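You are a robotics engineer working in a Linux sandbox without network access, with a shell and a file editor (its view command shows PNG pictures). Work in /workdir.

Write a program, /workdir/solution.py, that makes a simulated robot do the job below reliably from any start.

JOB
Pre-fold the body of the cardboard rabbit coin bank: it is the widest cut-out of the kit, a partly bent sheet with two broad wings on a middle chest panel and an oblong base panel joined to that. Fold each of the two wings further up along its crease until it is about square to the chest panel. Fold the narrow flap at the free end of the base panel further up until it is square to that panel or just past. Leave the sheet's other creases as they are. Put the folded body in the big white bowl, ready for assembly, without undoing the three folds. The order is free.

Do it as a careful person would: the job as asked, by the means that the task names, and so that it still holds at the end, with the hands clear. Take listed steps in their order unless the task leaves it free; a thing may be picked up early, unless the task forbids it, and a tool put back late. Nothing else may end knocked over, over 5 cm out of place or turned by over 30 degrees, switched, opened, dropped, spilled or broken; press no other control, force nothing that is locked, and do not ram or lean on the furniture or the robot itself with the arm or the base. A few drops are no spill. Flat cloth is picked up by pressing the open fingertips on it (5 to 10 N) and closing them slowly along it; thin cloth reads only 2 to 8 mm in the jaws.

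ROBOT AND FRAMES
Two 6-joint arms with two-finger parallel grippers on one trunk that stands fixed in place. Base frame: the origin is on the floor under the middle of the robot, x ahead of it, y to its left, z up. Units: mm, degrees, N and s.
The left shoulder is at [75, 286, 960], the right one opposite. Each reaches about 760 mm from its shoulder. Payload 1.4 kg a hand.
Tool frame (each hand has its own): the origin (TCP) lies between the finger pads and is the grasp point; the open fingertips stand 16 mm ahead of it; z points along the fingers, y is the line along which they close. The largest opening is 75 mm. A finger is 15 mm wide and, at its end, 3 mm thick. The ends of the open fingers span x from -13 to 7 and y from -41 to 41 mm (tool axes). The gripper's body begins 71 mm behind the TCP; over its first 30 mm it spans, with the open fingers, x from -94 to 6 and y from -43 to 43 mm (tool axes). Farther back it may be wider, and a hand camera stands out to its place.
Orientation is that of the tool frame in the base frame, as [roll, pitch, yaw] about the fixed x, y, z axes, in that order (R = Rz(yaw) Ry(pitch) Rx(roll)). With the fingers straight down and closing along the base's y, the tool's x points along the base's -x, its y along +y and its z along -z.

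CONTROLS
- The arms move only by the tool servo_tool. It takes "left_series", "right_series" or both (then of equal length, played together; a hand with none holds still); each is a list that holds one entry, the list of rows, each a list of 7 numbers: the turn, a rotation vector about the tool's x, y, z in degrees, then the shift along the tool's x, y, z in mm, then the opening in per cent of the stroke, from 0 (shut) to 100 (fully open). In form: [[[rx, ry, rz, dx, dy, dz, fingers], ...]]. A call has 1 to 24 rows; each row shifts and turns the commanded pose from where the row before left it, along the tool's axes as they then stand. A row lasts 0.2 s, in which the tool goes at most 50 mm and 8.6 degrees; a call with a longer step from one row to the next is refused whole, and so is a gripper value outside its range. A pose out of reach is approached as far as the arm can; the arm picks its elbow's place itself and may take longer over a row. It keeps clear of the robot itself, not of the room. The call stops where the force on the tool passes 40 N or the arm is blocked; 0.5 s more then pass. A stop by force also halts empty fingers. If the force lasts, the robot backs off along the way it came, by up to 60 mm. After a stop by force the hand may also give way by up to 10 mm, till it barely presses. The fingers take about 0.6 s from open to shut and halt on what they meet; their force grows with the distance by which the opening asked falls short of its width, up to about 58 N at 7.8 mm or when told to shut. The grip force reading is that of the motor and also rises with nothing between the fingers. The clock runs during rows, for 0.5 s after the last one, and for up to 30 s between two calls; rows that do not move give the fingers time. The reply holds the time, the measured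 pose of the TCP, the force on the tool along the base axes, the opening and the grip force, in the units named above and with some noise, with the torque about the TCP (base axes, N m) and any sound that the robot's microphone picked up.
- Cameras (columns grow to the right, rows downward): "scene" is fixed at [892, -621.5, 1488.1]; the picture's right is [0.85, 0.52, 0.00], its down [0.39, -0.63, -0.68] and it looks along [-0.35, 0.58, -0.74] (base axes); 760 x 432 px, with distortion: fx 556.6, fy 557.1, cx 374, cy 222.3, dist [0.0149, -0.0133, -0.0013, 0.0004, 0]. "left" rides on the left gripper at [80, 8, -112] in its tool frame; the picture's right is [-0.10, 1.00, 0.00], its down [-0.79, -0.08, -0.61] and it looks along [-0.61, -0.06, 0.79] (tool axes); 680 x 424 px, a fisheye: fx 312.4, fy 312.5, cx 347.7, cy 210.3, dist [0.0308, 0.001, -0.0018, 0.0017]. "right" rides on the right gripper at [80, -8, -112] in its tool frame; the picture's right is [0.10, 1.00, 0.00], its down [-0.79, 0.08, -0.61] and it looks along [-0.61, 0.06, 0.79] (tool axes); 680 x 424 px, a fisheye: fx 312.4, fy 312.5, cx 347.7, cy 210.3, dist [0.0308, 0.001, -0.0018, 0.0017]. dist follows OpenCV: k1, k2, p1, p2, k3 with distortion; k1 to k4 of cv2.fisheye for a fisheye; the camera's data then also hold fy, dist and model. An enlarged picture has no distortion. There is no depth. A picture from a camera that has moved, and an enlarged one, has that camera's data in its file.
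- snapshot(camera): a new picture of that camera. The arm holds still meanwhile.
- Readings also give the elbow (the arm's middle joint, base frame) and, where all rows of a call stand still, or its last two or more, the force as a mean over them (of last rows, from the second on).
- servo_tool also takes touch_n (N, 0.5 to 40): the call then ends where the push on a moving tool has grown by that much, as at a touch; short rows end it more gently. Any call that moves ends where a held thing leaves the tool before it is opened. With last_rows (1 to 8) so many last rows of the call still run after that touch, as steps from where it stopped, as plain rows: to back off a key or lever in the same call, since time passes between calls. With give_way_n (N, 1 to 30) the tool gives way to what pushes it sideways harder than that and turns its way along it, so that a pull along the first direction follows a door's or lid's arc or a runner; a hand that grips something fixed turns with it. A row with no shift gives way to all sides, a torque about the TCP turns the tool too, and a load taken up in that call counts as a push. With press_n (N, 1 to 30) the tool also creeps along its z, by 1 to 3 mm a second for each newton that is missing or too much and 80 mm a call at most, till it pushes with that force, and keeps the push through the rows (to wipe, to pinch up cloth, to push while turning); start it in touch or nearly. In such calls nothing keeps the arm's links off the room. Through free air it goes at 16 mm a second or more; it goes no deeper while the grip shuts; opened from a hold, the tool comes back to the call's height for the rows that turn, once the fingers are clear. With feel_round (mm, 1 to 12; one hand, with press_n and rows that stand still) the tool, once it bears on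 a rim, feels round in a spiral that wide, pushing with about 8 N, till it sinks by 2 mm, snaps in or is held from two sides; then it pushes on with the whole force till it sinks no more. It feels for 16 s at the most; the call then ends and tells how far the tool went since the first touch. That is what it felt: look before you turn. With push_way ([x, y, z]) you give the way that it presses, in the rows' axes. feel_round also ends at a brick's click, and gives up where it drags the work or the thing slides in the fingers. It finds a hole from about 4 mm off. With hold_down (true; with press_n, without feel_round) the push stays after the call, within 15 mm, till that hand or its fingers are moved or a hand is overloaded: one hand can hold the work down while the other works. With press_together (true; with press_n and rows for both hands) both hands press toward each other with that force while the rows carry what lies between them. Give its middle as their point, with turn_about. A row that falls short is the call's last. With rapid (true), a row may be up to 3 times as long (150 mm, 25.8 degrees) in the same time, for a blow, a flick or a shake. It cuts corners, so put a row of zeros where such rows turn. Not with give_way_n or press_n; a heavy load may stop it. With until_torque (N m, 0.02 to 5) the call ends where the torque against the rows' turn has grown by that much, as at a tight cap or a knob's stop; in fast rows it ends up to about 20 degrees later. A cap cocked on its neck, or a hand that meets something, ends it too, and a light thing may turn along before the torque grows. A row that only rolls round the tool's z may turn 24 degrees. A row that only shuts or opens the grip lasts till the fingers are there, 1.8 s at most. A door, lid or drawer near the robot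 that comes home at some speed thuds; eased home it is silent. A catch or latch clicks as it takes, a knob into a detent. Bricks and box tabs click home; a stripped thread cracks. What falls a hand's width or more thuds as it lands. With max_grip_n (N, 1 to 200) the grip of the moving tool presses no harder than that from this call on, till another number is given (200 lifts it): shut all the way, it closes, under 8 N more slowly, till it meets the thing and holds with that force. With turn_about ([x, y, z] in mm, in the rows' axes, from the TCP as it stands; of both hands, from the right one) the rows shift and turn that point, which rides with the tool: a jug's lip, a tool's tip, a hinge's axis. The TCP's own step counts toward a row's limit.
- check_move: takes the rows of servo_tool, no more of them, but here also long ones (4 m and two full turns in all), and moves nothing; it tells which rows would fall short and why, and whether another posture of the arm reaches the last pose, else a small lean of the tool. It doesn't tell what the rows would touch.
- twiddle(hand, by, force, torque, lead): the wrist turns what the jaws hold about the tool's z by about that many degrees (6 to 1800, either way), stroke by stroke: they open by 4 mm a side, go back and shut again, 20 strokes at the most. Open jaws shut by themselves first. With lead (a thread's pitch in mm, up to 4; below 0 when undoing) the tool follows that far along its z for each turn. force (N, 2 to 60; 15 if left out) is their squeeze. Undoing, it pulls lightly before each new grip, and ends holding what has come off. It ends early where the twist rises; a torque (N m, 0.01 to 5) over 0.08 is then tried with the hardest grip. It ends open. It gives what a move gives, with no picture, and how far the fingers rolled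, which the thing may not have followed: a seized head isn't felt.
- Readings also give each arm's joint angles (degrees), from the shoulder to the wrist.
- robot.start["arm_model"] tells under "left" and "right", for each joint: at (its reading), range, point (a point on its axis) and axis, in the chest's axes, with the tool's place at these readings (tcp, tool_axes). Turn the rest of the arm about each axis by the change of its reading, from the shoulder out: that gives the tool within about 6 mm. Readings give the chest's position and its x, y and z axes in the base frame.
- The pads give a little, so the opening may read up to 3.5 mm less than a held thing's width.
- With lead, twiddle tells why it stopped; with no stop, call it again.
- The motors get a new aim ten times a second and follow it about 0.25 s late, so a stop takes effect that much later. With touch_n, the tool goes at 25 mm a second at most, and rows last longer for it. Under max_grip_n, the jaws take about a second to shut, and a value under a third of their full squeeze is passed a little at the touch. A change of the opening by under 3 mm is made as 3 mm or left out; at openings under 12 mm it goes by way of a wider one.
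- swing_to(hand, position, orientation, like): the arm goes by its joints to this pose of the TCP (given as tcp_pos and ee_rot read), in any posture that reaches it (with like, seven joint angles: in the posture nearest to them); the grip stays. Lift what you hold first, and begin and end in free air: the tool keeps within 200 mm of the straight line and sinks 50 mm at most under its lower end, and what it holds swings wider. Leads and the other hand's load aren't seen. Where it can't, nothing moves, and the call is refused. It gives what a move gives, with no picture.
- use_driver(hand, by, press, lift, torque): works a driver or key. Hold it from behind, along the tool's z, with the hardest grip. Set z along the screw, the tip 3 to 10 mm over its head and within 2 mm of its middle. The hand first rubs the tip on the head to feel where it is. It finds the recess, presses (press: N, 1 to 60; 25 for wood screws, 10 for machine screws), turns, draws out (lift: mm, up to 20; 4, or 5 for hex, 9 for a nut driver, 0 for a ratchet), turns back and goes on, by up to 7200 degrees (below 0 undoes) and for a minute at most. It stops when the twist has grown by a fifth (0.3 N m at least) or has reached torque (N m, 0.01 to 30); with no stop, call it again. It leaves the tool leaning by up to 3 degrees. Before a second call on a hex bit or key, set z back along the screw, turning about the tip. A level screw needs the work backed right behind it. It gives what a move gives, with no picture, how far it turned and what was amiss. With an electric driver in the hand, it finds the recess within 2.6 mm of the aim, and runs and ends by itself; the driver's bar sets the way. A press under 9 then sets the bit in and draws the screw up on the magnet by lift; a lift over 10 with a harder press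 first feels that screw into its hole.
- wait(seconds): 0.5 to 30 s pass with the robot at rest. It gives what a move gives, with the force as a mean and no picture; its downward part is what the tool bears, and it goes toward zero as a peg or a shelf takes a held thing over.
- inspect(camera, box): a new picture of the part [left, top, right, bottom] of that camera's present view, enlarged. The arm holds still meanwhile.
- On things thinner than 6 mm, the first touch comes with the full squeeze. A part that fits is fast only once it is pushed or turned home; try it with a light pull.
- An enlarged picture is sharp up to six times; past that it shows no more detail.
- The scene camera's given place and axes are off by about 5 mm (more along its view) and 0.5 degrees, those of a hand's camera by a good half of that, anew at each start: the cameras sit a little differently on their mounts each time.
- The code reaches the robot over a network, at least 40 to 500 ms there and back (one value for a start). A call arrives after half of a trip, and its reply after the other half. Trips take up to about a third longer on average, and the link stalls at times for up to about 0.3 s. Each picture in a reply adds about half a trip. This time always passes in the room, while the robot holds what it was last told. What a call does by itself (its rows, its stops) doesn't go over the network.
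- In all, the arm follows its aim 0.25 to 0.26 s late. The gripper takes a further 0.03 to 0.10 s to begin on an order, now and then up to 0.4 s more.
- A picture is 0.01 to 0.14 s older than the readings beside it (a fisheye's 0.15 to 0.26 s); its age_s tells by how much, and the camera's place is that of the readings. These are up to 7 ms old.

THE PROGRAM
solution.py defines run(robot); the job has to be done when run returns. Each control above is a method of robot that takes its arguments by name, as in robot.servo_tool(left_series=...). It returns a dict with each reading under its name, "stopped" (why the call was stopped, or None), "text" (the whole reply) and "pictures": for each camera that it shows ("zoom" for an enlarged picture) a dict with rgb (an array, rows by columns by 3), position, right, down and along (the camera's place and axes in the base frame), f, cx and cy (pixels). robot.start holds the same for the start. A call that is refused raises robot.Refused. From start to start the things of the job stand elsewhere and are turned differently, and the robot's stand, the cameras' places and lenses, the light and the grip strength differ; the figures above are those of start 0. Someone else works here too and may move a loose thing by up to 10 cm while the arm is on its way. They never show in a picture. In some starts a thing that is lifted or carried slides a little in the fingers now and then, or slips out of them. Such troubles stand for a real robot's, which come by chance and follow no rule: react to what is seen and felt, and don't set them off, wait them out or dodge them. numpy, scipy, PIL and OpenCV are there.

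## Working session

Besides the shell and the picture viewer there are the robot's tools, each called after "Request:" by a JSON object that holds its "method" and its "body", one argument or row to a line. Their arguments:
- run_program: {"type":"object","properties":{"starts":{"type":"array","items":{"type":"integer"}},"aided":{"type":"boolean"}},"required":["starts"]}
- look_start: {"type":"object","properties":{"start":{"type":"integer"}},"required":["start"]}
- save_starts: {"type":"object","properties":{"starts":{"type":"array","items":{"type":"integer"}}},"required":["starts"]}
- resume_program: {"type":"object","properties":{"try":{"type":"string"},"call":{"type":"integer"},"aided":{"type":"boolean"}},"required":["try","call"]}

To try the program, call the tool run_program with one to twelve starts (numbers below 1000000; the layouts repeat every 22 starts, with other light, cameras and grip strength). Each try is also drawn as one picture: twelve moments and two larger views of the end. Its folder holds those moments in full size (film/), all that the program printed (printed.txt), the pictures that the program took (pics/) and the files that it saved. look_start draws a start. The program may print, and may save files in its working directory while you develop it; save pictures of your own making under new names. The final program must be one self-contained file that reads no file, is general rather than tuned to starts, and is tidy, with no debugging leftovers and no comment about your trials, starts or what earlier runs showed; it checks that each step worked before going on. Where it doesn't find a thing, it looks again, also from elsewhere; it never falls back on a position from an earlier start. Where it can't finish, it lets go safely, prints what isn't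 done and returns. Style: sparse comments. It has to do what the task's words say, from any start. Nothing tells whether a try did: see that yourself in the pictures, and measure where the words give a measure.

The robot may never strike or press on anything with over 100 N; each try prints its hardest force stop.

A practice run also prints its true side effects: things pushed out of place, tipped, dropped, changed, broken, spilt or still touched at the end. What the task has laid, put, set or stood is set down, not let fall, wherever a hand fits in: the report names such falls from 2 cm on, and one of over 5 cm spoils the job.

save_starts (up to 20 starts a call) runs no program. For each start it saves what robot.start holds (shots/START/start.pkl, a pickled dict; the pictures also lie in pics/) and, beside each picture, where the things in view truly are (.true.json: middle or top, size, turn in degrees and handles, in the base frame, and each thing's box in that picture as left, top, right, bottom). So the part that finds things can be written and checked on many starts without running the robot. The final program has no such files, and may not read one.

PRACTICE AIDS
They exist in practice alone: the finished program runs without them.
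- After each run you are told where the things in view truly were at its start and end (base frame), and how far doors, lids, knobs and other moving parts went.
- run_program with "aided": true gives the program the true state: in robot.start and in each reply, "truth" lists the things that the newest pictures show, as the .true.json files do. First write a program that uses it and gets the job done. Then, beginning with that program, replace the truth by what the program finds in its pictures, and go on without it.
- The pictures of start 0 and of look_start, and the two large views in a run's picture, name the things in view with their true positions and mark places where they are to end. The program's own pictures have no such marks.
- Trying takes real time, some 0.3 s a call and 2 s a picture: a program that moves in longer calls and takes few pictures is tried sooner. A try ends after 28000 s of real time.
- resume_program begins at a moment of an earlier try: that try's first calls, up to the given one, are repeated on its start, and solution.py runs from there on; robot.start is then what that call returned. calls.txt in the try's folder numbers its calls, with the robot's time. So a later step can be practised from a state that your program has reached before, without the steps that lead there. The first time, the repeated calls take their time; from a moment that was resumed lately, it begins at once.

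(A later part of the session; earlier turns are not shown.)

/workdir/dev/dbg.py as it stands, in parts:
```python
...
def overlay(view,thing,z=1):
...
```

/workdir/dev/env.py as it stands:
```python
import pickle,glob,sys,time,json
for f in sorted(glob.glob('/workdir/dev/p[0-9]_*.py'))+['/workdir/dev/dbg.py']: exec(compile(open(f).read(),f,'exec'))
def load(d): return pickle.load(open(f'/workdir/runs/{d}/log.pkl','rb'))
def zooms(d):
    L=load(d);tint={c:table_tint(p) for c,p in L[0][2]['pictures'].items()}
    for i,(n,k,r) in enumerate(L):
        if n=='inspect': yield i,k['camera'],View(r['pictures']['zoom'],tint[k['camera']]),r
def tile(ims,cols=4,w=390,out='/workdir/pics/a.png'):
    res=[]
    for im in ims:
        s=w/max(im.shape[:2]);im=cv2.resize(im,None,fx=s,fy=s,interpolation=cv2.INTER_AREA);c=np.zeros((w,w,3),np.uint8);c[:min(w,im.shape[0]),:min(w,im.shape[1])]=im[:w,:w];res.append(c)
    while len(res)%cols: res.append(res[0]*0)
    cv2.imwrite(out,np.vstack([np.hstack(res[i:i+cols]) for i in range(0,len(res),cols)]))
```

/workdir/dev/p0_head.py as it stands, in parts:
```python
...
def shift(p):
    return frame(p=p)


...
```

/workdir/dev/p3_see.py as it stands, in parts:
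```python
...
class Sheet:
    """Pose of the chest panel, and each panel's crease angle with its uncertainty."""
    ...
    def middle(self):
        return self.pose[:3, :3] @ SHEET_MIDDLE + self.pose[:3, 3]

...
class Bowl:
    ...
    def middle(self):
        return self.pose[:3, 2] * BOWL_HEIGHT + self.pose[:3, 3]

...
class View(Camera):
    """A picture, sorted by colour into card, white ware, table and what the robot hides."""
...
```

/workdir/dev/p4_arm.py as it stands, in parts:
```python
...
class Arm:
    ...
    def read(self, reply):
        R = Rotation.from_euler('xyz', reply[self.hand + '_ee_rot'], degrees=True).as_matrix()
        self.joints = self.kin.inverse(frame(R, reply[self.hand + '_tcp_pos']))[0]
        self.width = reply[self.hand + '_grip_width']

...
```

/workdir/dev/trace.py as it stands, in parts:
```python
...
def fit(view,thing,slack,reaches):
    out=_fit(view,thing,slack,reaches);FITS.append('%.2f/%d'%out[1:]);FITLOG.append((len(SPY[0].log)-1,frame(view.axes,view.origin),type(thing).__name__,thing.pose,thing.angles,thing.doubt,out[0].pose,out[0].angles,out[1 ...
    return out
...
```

Request:
{"method": "run_program", "body": {
  "starts": [2],
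  "aided": true
}}

```text
start 2: the program ran to its end; ended at 208 s after 126 calls; force stops 0; side effects: none; picture: runs/007_start2/film.png
truly, at the start (base frame, mm): base end flap middle [326.0, 0.0, 772.0], turned to 45.0 degrees (shut 0.0, open 98.0); left side panel middle [413.0, 39.0, 777.0], turned to 44.9 degrees (shut 0.0, open 82.0); right side panel middle [413.0, -39.0, 777.0], turned to 45.0 degrees (shut 0.0, open 82.0); cardboard body sheet middle [353.0, 0.0, 764.0], turned -90.0 degrees; sponge bowl middle [580.0, -100.0, 794.0], turned -90.0 degrees; left rear flap middle [412.0, 63.0, 799.0], turned to -0.0 degrees (shut 0.0, open 94.0); right rear flap middle [412.0, -63.0, 799.0], turned to 2.0 degrees (shut 0.0, open 94.0); right floor flap middle [384.0, -52.0, 780.0], turned to 2.0 degrees (shut 0.0, open 109.0); left floor flap middle [384.0, 51.0, 780.0], turned to 3.0 degrees (shut 0.0, open 109.0); right base tab middle [355.0, -37.0, 764.0], turned to 5.0 degrees (shut 0.0, open 109.0); left base tab middle [355.0, 37.0, 764.0], turned to -0.0 degrees (shut 0.0, open 109.0); left top flap middle [437.0, 45.0, 790.0], turned to -0.0 degrees (shut 0.0, open 85.0); right top flap middle [437.0, -45.0, 790.0], turned to -0.0 degrees (shut 0.0, open 85.0); chest panel middle [403.0, 0.0, 761.0], turned to 7.9 degrees (shut 0.0, open 99.0); left neck tab middle [441.0, 18.0, 766.0], turned to -0.0 degrees (shut 0.0, open 75.0); rump panel middle [450.0, -255.0, 769.0], turned to 33.0 degrees (shut 0.0, open 29.0)
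truly, at the end (base frame, mm): base end flap middle [533.0, -83.0, 808.0], turned to 103.1 degrees (shut 0.0, open 98.0); left side panel middle [601.0, -79.0, 804.0], turned to 87.2 degrees (shut 0.0, open 82.0); right side panel middle [586.0, -125.0, 800.0], turned to 89.4 degrees (shut 0.0, open 82.0); cardboard body sheet middle [549.0, -87.0, 791.0], turned -108.0 degrees; sponge bowl middle [580.0, -100.0, 794.0], turned -90.0 degrees; cardboard offcut middle [441.0, 460.0, 761.0], turned -20.0 degrees; cardboard tail middle [461.0, -394.0, 761.0], turned -86.0 degrees; cardboard offcut middle [453.0, 330.0, 761.0], turned -70.0 degrees; cardboard offcut middle [470.0, 400.0, 761.0], turned -140.0 degrees; cardboard carrot middle [473.0, -427.0, 761.0], turned 114.0 degrees; rump panel middle [450.0, -255.0, 769.0], turned to 33.0 degrees (shut 0.0, open 29.0); right shoulder flap middle [512.0, -411.0, 761.0], turned to -0.0 degrees (shut 0.0, open -108.0); tail slit lip middle [453.0, -255.0, 767.0], turned to -0.0 degrees (shut 0.0, open 92.0); right whisker flap middle [540.0, -386.0, 784.0], turned to 76.0 degrees (shut 0.0, open 80.0); right back tab middle [480.0, -283.0, 764.0], turned to 48.0 degrees (shut 0.0, open 85.0); cardboard offcut middle [488.0, 521.0, 761.0], turned 60.0 degrees
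truly, parts that move: base end flap turns from 0 (shut) to 98 (open) degrees: 45 at the start, 45 to 109.5 on the way, 103.1 at the end; left side panel turns from 0 (shut) to 82 (open) degrees: 44.9 at the start, 42.6 to 95.6 on the way, 87.2 at the end; right side panel turns from 0 (shut) to 82 (open) degrees: 45 at the start, 42.3 to 97.9 on the way, 89.4 at the end; left rear flap turns from 0 (shut) to 94 (open) degrees: -0 at the start, -0.3 to 0.1 on the way, -0 at the end; right rear flap turns from 0 (shut) to 94 (open) degrees: 2 at the start, 1.9 to 2 on the way, 2 at the end; right floor flap turns from 0 (shut) to 109 (open) degrees: 2 at the start, -1.1 to 2.8 on the way, 1.4 at the end; left floor flap turns from 0 (shut) to 109 (open) degrees: 3 at the start, 0.5 to 5.9 on the way, 4.7 at the end; right base tab turns from 0 (shut) to 109 (open) degrees: 5 at the start, 5 to 5 on the way, 5 at the end
.0, 0.7] | true [376.   8.   2.] [ -2.   -0.7 -29.4] F103.0 L87.3 R92.2 C5.8 [right floor flap -1.1] [left floor flap 5.3]
#98    settled 0.8 0.2 [-2.4, -4.0, 0.6] | true [376.   7.   2.] [ -1.7   0.4 -28.9] F103.0 L87.3 R97.9 C5.9 [right floor flap -0.6] [left floor flap 5.2]
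#103  look 1.00/546 d3.5 [384.4   6.7   1.6] [  0.4   0.6 -28.8] [  5.2 101.9  87.4  90.3] +- [1.4 0.5 0.4] b [-0.  -0.6  0.9 -3.5  0.6  1.5] | true [374.   6.   1.] [ -0.    0.  -29.4] F103.0 L87.2 R90.3 C5.1 [right floor flap -0.1]
#103 DELIVER t 171.4 right right wing lean -15 flip 1 rating 17.2 {2: np.float64(3.6262715853319634), 3: np.float64(12.156298892638532), 4: np.float64(9.210827175027674)}
#103 PICK_UP t 171.4 right right wing lean -15 flip 1 rating 17.2 {2: np.float64(3.6262715853319634), 3: np.float64(12.156298892638532), 4: np.float64(9.210827175027674)}
#105  look 0.99/468 d1.9 [385.8   6.3   0.4] [  0.2   0.8 -29.1] [  5.3 101.9  87.4  90.4] +- [1.4 0.6 0.4] b [ 0.  -0.6  0.9 -3.5  0.6  1.5] | true [374.   6.   1.] [ -0.    0.  -29.4] F103.0 L87.2 R90.3 C5.1 [right floor flap -0.1]
#106    settled 1.5 0.3 [-2.7, -1.8, -0.4] | true [374.   6.   1.] [ -0.    0.  -29.4] F103.0 L87.2 R90.3 C5.1 [right floor flap -0.1]
#107  look 1.00/486 d0.5 [386.2   6.    0.4] [  0.2   0.5 -29.2] [  5.6 101.9  87.2  90.4] +- [1.4 0.6 0.4] b [ 0.  -0.6  0.9 -3.5  0.6  1.5] | true [374.   6.   1.] [ -0.    0.  -29.4] F103.0 L87.2 R90.3 C5.1 [right floor flap -0.1]
#110    settled 0.7 0.1 [1.3, 1.5, 1.0] | true [374.   6.   1.] [ -0.    0.  -29.4] F103.0 L87.2 R90.3 C5.1 [right floor flap -0.1]
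#111  look 0.99/416 d0.6 [385.9   6.2   0.9] [  0.1   0.4 -29.1] [  5.6 101.9  87.   90.4] +- [1.4 0.7 0.4] b [ 0.  -0.6  0.9 -3.5  0.6  1.5] | true [374.   6.   1.] [ -0.    0.  -29.4] F103.0 L87.2 R90.3 C5.1 [right floor flap -0.1]
#112  pinched w 0.6 miss [ 0.4 -1.1  2.4] | true [374.   5.   1.] [  0.6  -0.1 -29.4] F103.0 L87.2 R91.2 C5.5 
#114  hold 1.00/364 w 0.6 [385.2   4.1  14.5] [ -0.2   1.  -29.4] | true [373.   4.  14.] [ -0.    0.  -29.4] F103.0 L87.2 R90.9 C5.7 
#116  hold 0.99/358 w 0.6 [581.6 -93.   95.2] [  2.2 -19.3 -18.8] | true [567. -91.  96.] [  2.8 -18.6 -18.8] F103.1 L87.2 R90.2 C6.0 
REL 9.0 [572.1 -95.9 828. ] None [582.1 -94.4 868.1]
#122    settled 1.2 0.1 [-1.7, -0.3, -1.3] | true [568. -93.  47.] [  2.2 -18.8 -18.7] F103.1 L87.3 R89.7 C38.3 
END #126 t 207.5 cpu 12 0.50/164 0.09/22 | true [568. -92.  16.] [  2.9  -7.2 -18.3] F103.1 L87.2 R89.4 C42.4 [left neck tab 3.2]
```

```bash
cd /workdir; cut -c1-250 runs/007_start2/printed.txt | sed 's/np.float64//g'
```

```text
#3 survey 0.76/424 0.20/136 0.29/158 0.23/164 0.74/362 0.74/362 0.74/362 0.85/462 0.73/354 [369.7   4.2   1.1] [ 0.2  0.3 -0. ] [ 8.2 43.2 43.8 44.2] [572.8 -96.3 828. ] | true [378.   0.   1.] [-0. -0.  0.] F45.0 L44.9 R45.0 C7.9 
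#3 PICK_UP t 0.0 left left wing lean -30 flip -1 rating 16.5 {2: 10.0, 3: 13.0, 4: 13.0}
#9  look 0.73/520 0.73/520 0.73/516 0.21/122 0.76/518 d9.0 [371.5  -4.7   0.8] [-0.1 -0.1  0.8] [ 8.3 43.4 45.  44.6] +- [1.1 0.5 0.7] b [ 0.3 -0.6  0.7  1.  -0.5 -1.1] | true [378.   0.   1.] [-0. -0.  0.] F45.0 L44.9 R45.0 C7.9 
#10    settled 1.6 0.5 [-3.3, 1.4, 1.8] | true [378.   0.   1.] [-0. -0.  0.] F45.0 L44.9 R45.0 C7.9 
#13  look 0.70/412 0.69/408 0.69/412 0.53/282 0.23/134 0.72/426 d4.2 [368.1  -2.2   1. ] [-0.3 -0.1  0.1] [ 8.5 43.8 45.3 44.8] +- [0.9 0.5 0.7] b [-0.6 -0.8  1.   2.  -1.3 -2.5] | true [378.   0.   1.] [-0. -0.  0.] F45.0 L44.9 R45.0 C7.9 
#15    settled 0.8 0.1 [-2.5, 0.2, 2.1] | true [378.   0.   1.] [-0. -0.  0.] F45.0 L44.9 R45.0 C7.9 
#18  look 0.71/444 0.72/444 0.72/444 0.17/82 0.07/42 0.71/448 d4.2 [371.8  -3.9   1.3] [-0.3 -0.2  0.2] [ 8.3 44.2 45.3 45. ] +- [0.8 0.5 0.7] b [-0.4 -0.2  0.1  2.2 -1.2 -2.4] | true [378.   0.   1.] [-0. -0.  0.] F45.0 L44.9 R45.0 C7.9 
#19  pinched w 0.8 miss [-0.4  0.4  1. ] | true [379.  -1.   1.] [0.6 0.  0. ] F45.0 L44.7 R44.9 C7.8 
#21  hold 0.72/372 w 0.8 [373.7  -3.7  17.4] [-0.1 -0.8  0.2] | true [379.   0.  16.] [-0. -0.  0.] F45.0 L45.1 R44.8 C7.8 
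#23  hold 0.78/406 w 0.8 [370.4   8.5  18. ] [  0.4  -0.1 -29.6] | true [379.  11.  15.] [  1.1  -0.3 -29.4] F45.0 L44.5 R44.7 C7.8 
#26    settled 0.7 0.2 [-2.5, 0.8, 0.7] | true [380.  10.   2.] [ -0.6   0.2 -29.9] F45.0 L45.6 R44.7 C7.7 
#29  look 0.75/442 d2.6 [371.6   4.4   1.2] [ -0.4  -0.1 -29.5] [ 7.9 44.3 45.6 44.8] +- [0.8 0.5 0.6] b [ 0.   0.   0.1  1.5 -0.8 -1.7] | true [380.  10.   1.] [ -0.    0.  -29.9] F45.0 L45.4 R44.5 C7.2 
#29 FOLD t 40.2 right end flap lean -15 flip -1 rating 14.2 {2: 10.0, 3: 13.0, 4: 13.0}
#35  look 0.94/388 0.94/386 0.95/394 0.26/126 0.97/400 d17.2 [388.1   9.5   0.9] [ -0.    0.1 -27.8] [ 7.7 44.3 45.5 44.3] +- [1.  0.9 0.5] b [ 0.   0.  -0.5 -1.2  1.1 -0.6] | true [380.  10.   1.] [ -0.    0.  -29.9] F45.0 L45.4 R44.5 C7.2 
#36    settled 1.7 0.5 [-3.4, -4.2, 0.0] | true [380.  10.   1.] [ -0.    0.  -29.9] F45.0 L45.4 R44.5 C7.2 
#37  look 0.97/572 d6.9 [392.7  14.7   1.1] [  0.    0.5 -29.3] [ 7.4 44.1 45.4 44.6] +- [0.9 0.7 0.4] b [-0.   0.2 -0.5 -2.5  0.5  1. ] | true [380.  10.   1.] [ -0.    0.  -29.9] F45.0 L45.4 R44.5 C7.2 
#41    settled 0.6 0.2 [-1.8, -4.0, 1.1] | true [380.  10.   1.] [ -0.    0.  -29.9] F45.0 L45.4 R44.5 C7.2 
#42  look 0.97/552 d0.5 [393.2  14.5   1.1] [  0.1   0.5 -29.2] [ 7.4 44.3 45.2 44.8] +- [0.9 0.7 0.4] b [-0.   0.2 -0.5 -2.5  0.5  0.9] | true [380.  10.   1.] [ -0.    0.  -29.9] F45.0 L45.4 R44.5 C7.2 
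#45    settled 0.3 0.2 [2.2, 4.3, -1.0] | true [380.  10.   1.] [ -0.    0.  -29.9] F45.0 L45.4 R44.5 C7.2 
#46  pinched w 0.4 miss [0.2 0.1 0.2] | true [379.  10.   1.] [ -0.3  -1.1 -29.9] F63.7 L45.3 R44.4 C6.5 
#47    settled 1.0 0.2 [-3.6, -2.6, 0.7] | true [378.  12.   1.] [ -1.4  -3.1 -29.4] F102.9 L45.2 R44.4 C7.6 
#49    settled 0.8 0.3 [0.6, 1.3, 1.3] | true [379.  12.   1.] [ -1.7  -4.2 -29.4] F109.5 L45.1 R44.4 C7.5 
#54  look 0.98/452 d4.4 [389.7  12.    0.4] [  0.6   0.5 -29.3] [  6.6 101.9  44.9  42.8] +- [2.  0.9 0.5] b [-0.   0.2 -0.5 -2.4  0.6  1.1] | true [378.   9.   1.] [ -0.    0.  -29.4] F102.8 L42.7 R42.4 C6.1 
#54 FOLD t 84.7 left left wing lean -30 flip -1 rating 15.0 {2: (3.6262715853319634), 3: 13.0, 4: 13.0}
#59  look 1.00/660 d19.8 [370.2   8.5   1.4] [ -0.5  -0.  -29.3] [  6.1 101.8  43.3  42.2] +- [2.  0.4 0.6] b [-0.3 -0.2  0.8  1.2 -1.1 -2. ] | true [378.   9.   1.] [ -0.    0.  -29.4] F102.8 L42.7 R42.4 C6.1 
#60    settled 1.2 0.3 [-4.2, 0.1, 1.1] | true [378.   9.   1.] [ -0.    0.  -29.4] F102.8 L42.7 R42.4 C6.1 
#61  look 0.81/554 d2.5 [369.9   6.1   1. ] [ -0.7   0.2 -29.3] [  6.4 101.8  43.1  42.2] +- [1.8 0.5 0.6] b [-0.2  0.1  0.3  1.3 -1.2 -2. ] | true [378.   9.   1.] [ -0.    0.  -29.4] F102.8 L42.7 R42.4 C6.1 
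#66    settled 0.9 0.3 [-4.6, 1.4, 0.6] | true [378.   9.   1.] [ -0.    0.  -29.4] F102.8 L42.7 R42.4 C6.1 
#67  look 0.79/544 d1.6 [369.5   4.6   1.4] [ -0.7   0.1 -29.3] [  6.2 102.1  43.   42.3] +- [1.7 0.5 0.6] b [-0.2  0.1  0.4  1.3 -1.2 -2. ] | true [378.   9.   1.] [ -0.    0.  -29.4] F102.8 L42.7 R42.4 C6.1 
#72    settled 2.9 0.4 [3.9, -0.7, -0.8] | true [378.   9.   1.] [ -0.    0.  -29.4] F102.8 L42.7 R42.4 C6.1 
#73  pinched w 0.6 miss [2.9 0.9 0.5] | true [378.   9.   1.] [ -0.6   0.1 -29.4] F102.8 L42.9 R42.5 C6.2 
#77    settled 0.8 0.2 [0.6, 0.2, -1.6] | true [378.   7.   3.] [  3.4  -0.9 -29.4] F102.9 L90.7 R43.0 C6.4 
#78    settled 0.7 0.2 [2.7, -1.5, -0.5] | true [378.   6.   3.] [  3.4  -0.8 -28.9] F102.9 L95.6 R43.1 C6.5 
#83  look 1.00/556 d0.9 [370.2   4.8   1.7] [ -0.5  -0.1 -28.8] [  5.3 102.   87.3  42.5] +- [1.6 0.4 0.6] b [-0.3  0.1  0.4  1.3 -1.3 -2.1] | true [377.   7.   1.] [ -0.    0.  -28.6] F102.9 L87.3 R42.7 C5.4 [left floor flap 5.9]
#83 FOLD t 132.8 right right wing lean -30 flip 1 rating 12.8 {2: (3.6262715853319634), 3: (12.156298892638532), 4: 13.0}
#88  look 1.00/604 d16.8 [386.7   8.    1.7] [ -0.1   1.  -28.3] [  5.  101.8  87.7  42.8] +- [1.6 0.5 0.4] b [-0.   0.1 -0.3 -2.6  0.6  1.2] | true [377.   7.   1.] [ -0.    0.  -28.6] F102.9 L87.3 R42.7 C5.4 [left floor flap 5.9]
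#89    settled 1.0 0.6 [0.4, 0.1, 3.0] | true [377.   7.   1.] [ -0.    0.  -28.6] F102.9 L87.3 R42.7 C5.4 
#90  look 0.80/502 d1.9 [387.4   7.3   0. ] [  0.5  -0.1 -28.7] [  5.7 101.7  87.4  42.9] +- [1.6 0.8 0.4] b [-0.  -0.6  0.8 -3.5  0.6  1.5] | true [377.   7.   1.] [ -0.    0.  -28.6] F102.9 L87.3 R42.7 C5.4 
#92    settled 0.9 0.3 [-1.2, -0.7, -1.8] | true [377.   7.   1.] [ -0.    0.  -28.6] F102.9 L87.3 R42.7 C5.4 
#93  look 0.84/538 d0.9 [387.5   7.9   0.7] [  0.6  -0.3 -28.8] [  5.9 102.   87.2  42.8] +- [1.4 0.9 0.4] b [-0.  -0.6  0.8 -3.4  0.6  1.6] | true [377.   7.   1.] [ -0.    0.  -28.6] F102.9 L87.3 R42.7 C5.4 
#94    settled 0.6 0.3 [3.0, 0.7, -3.5] | true [377.   7.   1.] [ -0.    0.  -28.6] F102.9 L87.3 R42.7 C5.4 
#95  pinched w 0.8 miss [0.3 0.4 0.3] | true [377.   7.   1.] [ -0.    0.  -28.6] F102.9 L87.3 R42.7 C5.5 
#96    settled 1.0 0.2 [-2.6, -4.0, 0.7] | true [376.   8.   2.] [ -2.   -0.7 -29.4] F103.0 L87.3 R92.2 C5.8 [right floor flap -1.1] [left floor flap 5.3]
#98    settled 0.8 0.2 [-2.4, -4.0, 0.6] | true [376.   7.   2.] [ -1.7   0.4 -28.9] F103.0 L87.3 R97.9 C5.9 [right floor flap -0.6] [left floor flap 5.2]
#103  look 1.00/546 d3.5 [384.4   6.7   1.6] [  0.4   0.6 -28.8] [  5.2 101.9  87.4  90.3] +- [1.4 0.5 0.4] b [-0.  -0.6  0.9 -3.5  0.6  1.5] | true [374.   6.   1.] [ -0.    0.  -29.4] F103.0 L87.2 R90.3 C5.1 [right floor flap -0.1]
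#103 DELIVER t 171.4 right right wing lean -15 flip 1 rating 17.2 {2: (3.6262715853319634), 3: (12.156298892638532), 4: (9.210827175027674)}
#103 PICK_UP t 171.4 right right wing lean -15 flip 1 rating 17.2 {2: (3.6262715853319634), 3: (12.156298892638532), 4: (9.210827175027674)}
#105  look 0.99/468 d1.9 [385.8   6.3   0.4] [  0.2   0.8 -29.1] [  5.3 101.9  87.4  90.4] +- [1.4 0.6 0.4] b [ 0.  -0.6  0.9 -3.5  0.6  1.5] | true [374.   6.   1.] [ -0.    0.  -29.4] F103.0 L87.2 R90.3 C5.1 [right floor flap -0.1]
#106    settled 1.5 0.3 [-2.7, -1.8, -0.4] | true [374.   6.   1.] [ -0.    0.  -29.4] F103.0 L87.2 R90.3 C5.1 [right floor flap -0.1]
#107  look 1.00/486 d0.5 [386.2   6.    0.4] [  0.2   0.5 -29.2] [  5.6 101.9  87.2  90.4] +- [1.4 0.6 0.4] b [ 0.  -0.6  0.9 -3.5  0.6  1.5] | true [374.   6.   1.] [ -0.    0.  -29.4] F103.0 L87.2 R90.3 C5.1 [right floor flap -0.1]
#110    settled 0.7 0.1 [1.3, 1.5, 1.0] | true [374.   6.   1.] [ -0.    0.  -29.4] F103.0 L87.2 R90.3 C5.1 [right floor flap -0.1]
#111  look 0.99/416 d0.6 [385.9   6.2   0.9] [  0.1   0.4 -29.1] [  5.6 101.9  87.   90.4] +- [1.4 0.7 0.4] b [ 0.  -0.6  0.9 -3.5  0.6  1.5] | true [374.   6.   1.] [ -0.    0.  -29.4] F103.0 L87.2 R90.3 C5.1 [right floor flap -0.1]
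#112  pinched w 0.6 miss [ 0.4 -1.1  2.4] | true [374.   5.   1.] [  0.6  -0.1 -29.4] F103.0 L87.2 R91.2 C5.5 
#114  hold 1.00/364 w 0.6 [385.2   4.1  14.5] [ -0.2   1.  -29.4] | true [373.   4.  14.] [ -0.    0.  -29.4] F103.0 L87.2 R90.9 C5.7 
#116  hold 0.99/358 w 0.6 [581.6 -93.   95.2] [  2.2 -19.3 -18.8] | true [567. -91.  96.] [  2.8 -18.6 -18.8] F103.1 L87.2 R90.2 C6.0 
REL 9.0 [572.1 -95.9 828. ] None [582.1 -94.4 868.1]
#122    settled 1.2 0.1 [-1.7, -0.3, -1.3] | true [568. -93.  47.] [  2.2 -18.8 -18.7] F103.1 L87.3 R89.7 C38.3 
END #126 t 207.5 cpu 12 0.50/164 0.09/22 | true [568. -92.  16.] [  2.9  -7.2 -18.3] F103.1 L87.2 R89.4 C42.4 [left neck tab 3.2]
```

View /workdir/runs/007_start2/film.png

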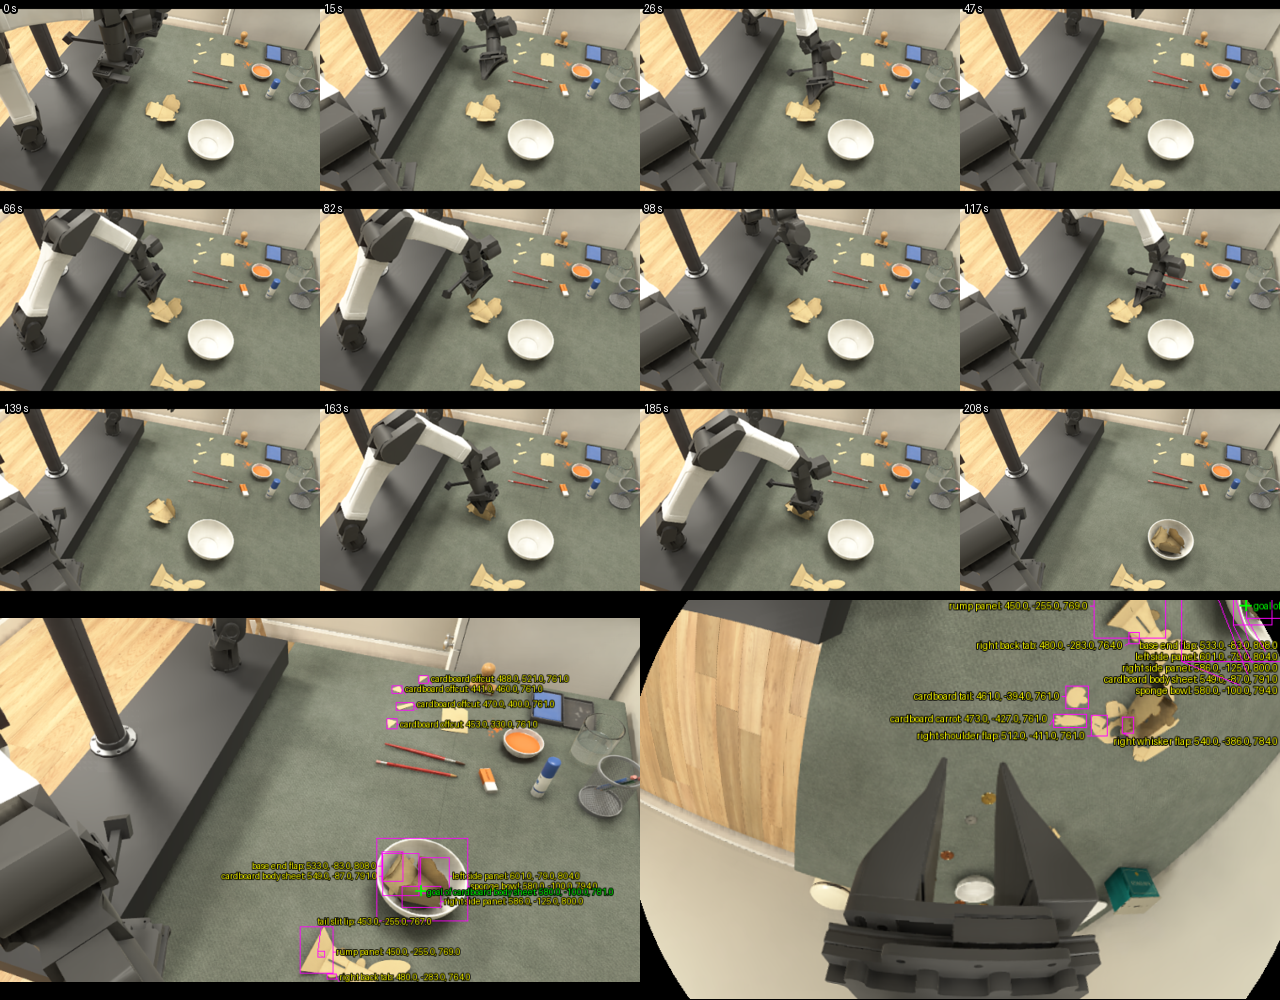

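```bash
cd /workdir/dev; cat >> env.py <<'E'
def replay(d):
    """yield (call, view, start thing, fitted thing, share, length) for each logged fit"""
    L=load(d);views={}
    for i,cam,kind,p0,a0,d0,p1,a1,share,length,(tint,bl) in L[-1][2]['fits']:
        j=i
        while not L[j][2].get('pictures'): j-=1
        if j not in views: views={j:View(list(L[j][2]['pictures'].values())[0],cam,tint,bl)}
        mk=(lambda p,a:Sheet(p,a,d0)) if kind=='Sheet' else (lambda p,a:Bowl(p))
        yield j,views[j],mk(p0,a0),mk(p1,a1),share,length
def show(d,calls,cols=4,w=390):
    ims=[];seen=set()
    for j,v,a,b,s,l in replay(d):
        if j in calls and (j,type(b)) not in seen:
            seen.add((j,type(b)));im=overlay(v,b);cv2.putText(im,'#%d %.2f'%(j,s),(5,25),0,.9,(0,255,255),2);ims.append(im)
    tile(ims,cols,w)
def run_dir(n): return sorted(glob.glob('/workdir/runs/%03d_*'%n))
E
cat > show.py <<'E'
exec(open('/workdir/dev/env.py').read())
d=sys.argv[1];calls=[int(x) for x in sys.argv[2:]]
show(d,calls,min(4,len(calls)) if len(calls)!=6 else 3,390 if len(calls)>6 or len(calls)==4 else 500)
E
python3 show.py 007_start2 9 13 18 61 90 116 117
```

```text
(no output)
```

View /workdir/pics/a.png

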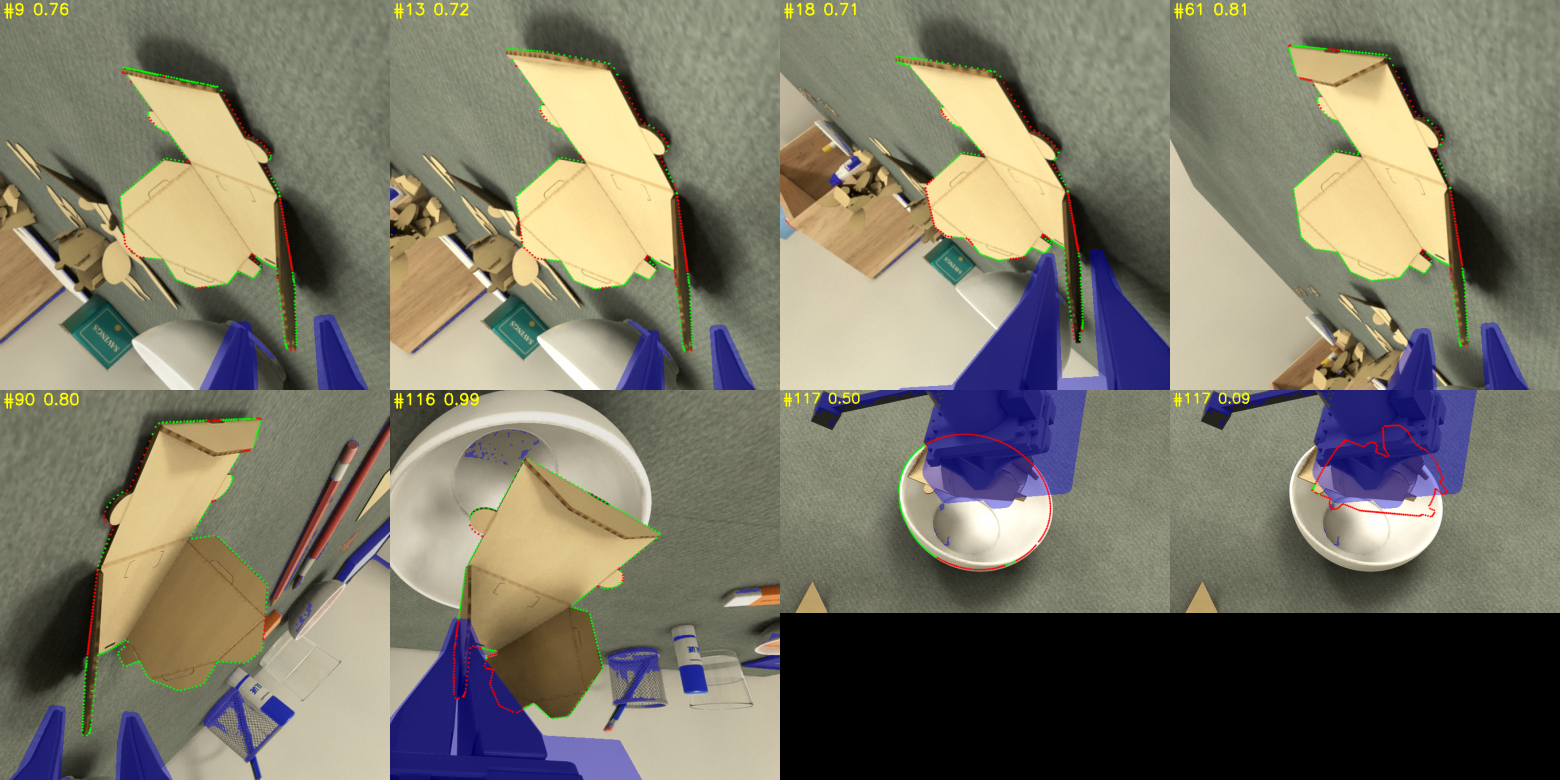

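```bash
cd /workdir/dev; cat > t2.py <<'E'
exec(open('env.py').read())
for i in range(0,22,3):
    t={x['name']:x for x in json.load(open(f'../shots/{i}/pics/000_scene.true.json'))['things']};print(t['sponge bowl']['size'],end=' ')
ims=[]
for j,v,a,b,s,l in replay('007_start2'):
    if j==3 and type(b)==Bowl: ims+= [overlay(v,b,1)[:,160:600],cv2.cvtColor((v.white*255).astype(np.uint8),cv2.COLOR_GRAY2BGR)[:,160:600]]
    if j==116:
        B=Bowl(shift((594,-102,760)));B,s,l=fit(v,B,(15,5,2,1),(10,5,2.5));print(B.middle(),s,l)
        ims+=[overlay(v,B),cv2.cvtColor((v.white*255).astype(np.uint8),cv2.COLOR_GRAY2BGR)]
tile(ims,2,700)
E
python3 t2.py
```

```text
[150.0, 148.0, 68.0] [150.0, 148.0, 68.0] [150.0, 148.0, 68.0] [150.0, 148.0, 68.0] [150.0, 148.0, 68.0] [150.0, 148.0, 68.0] [150.0, 148.0, 68.0] [150.0, 148.0, 68.0] [ 592.3 -103.   829.7] 0.5645933014354066 236.0
```

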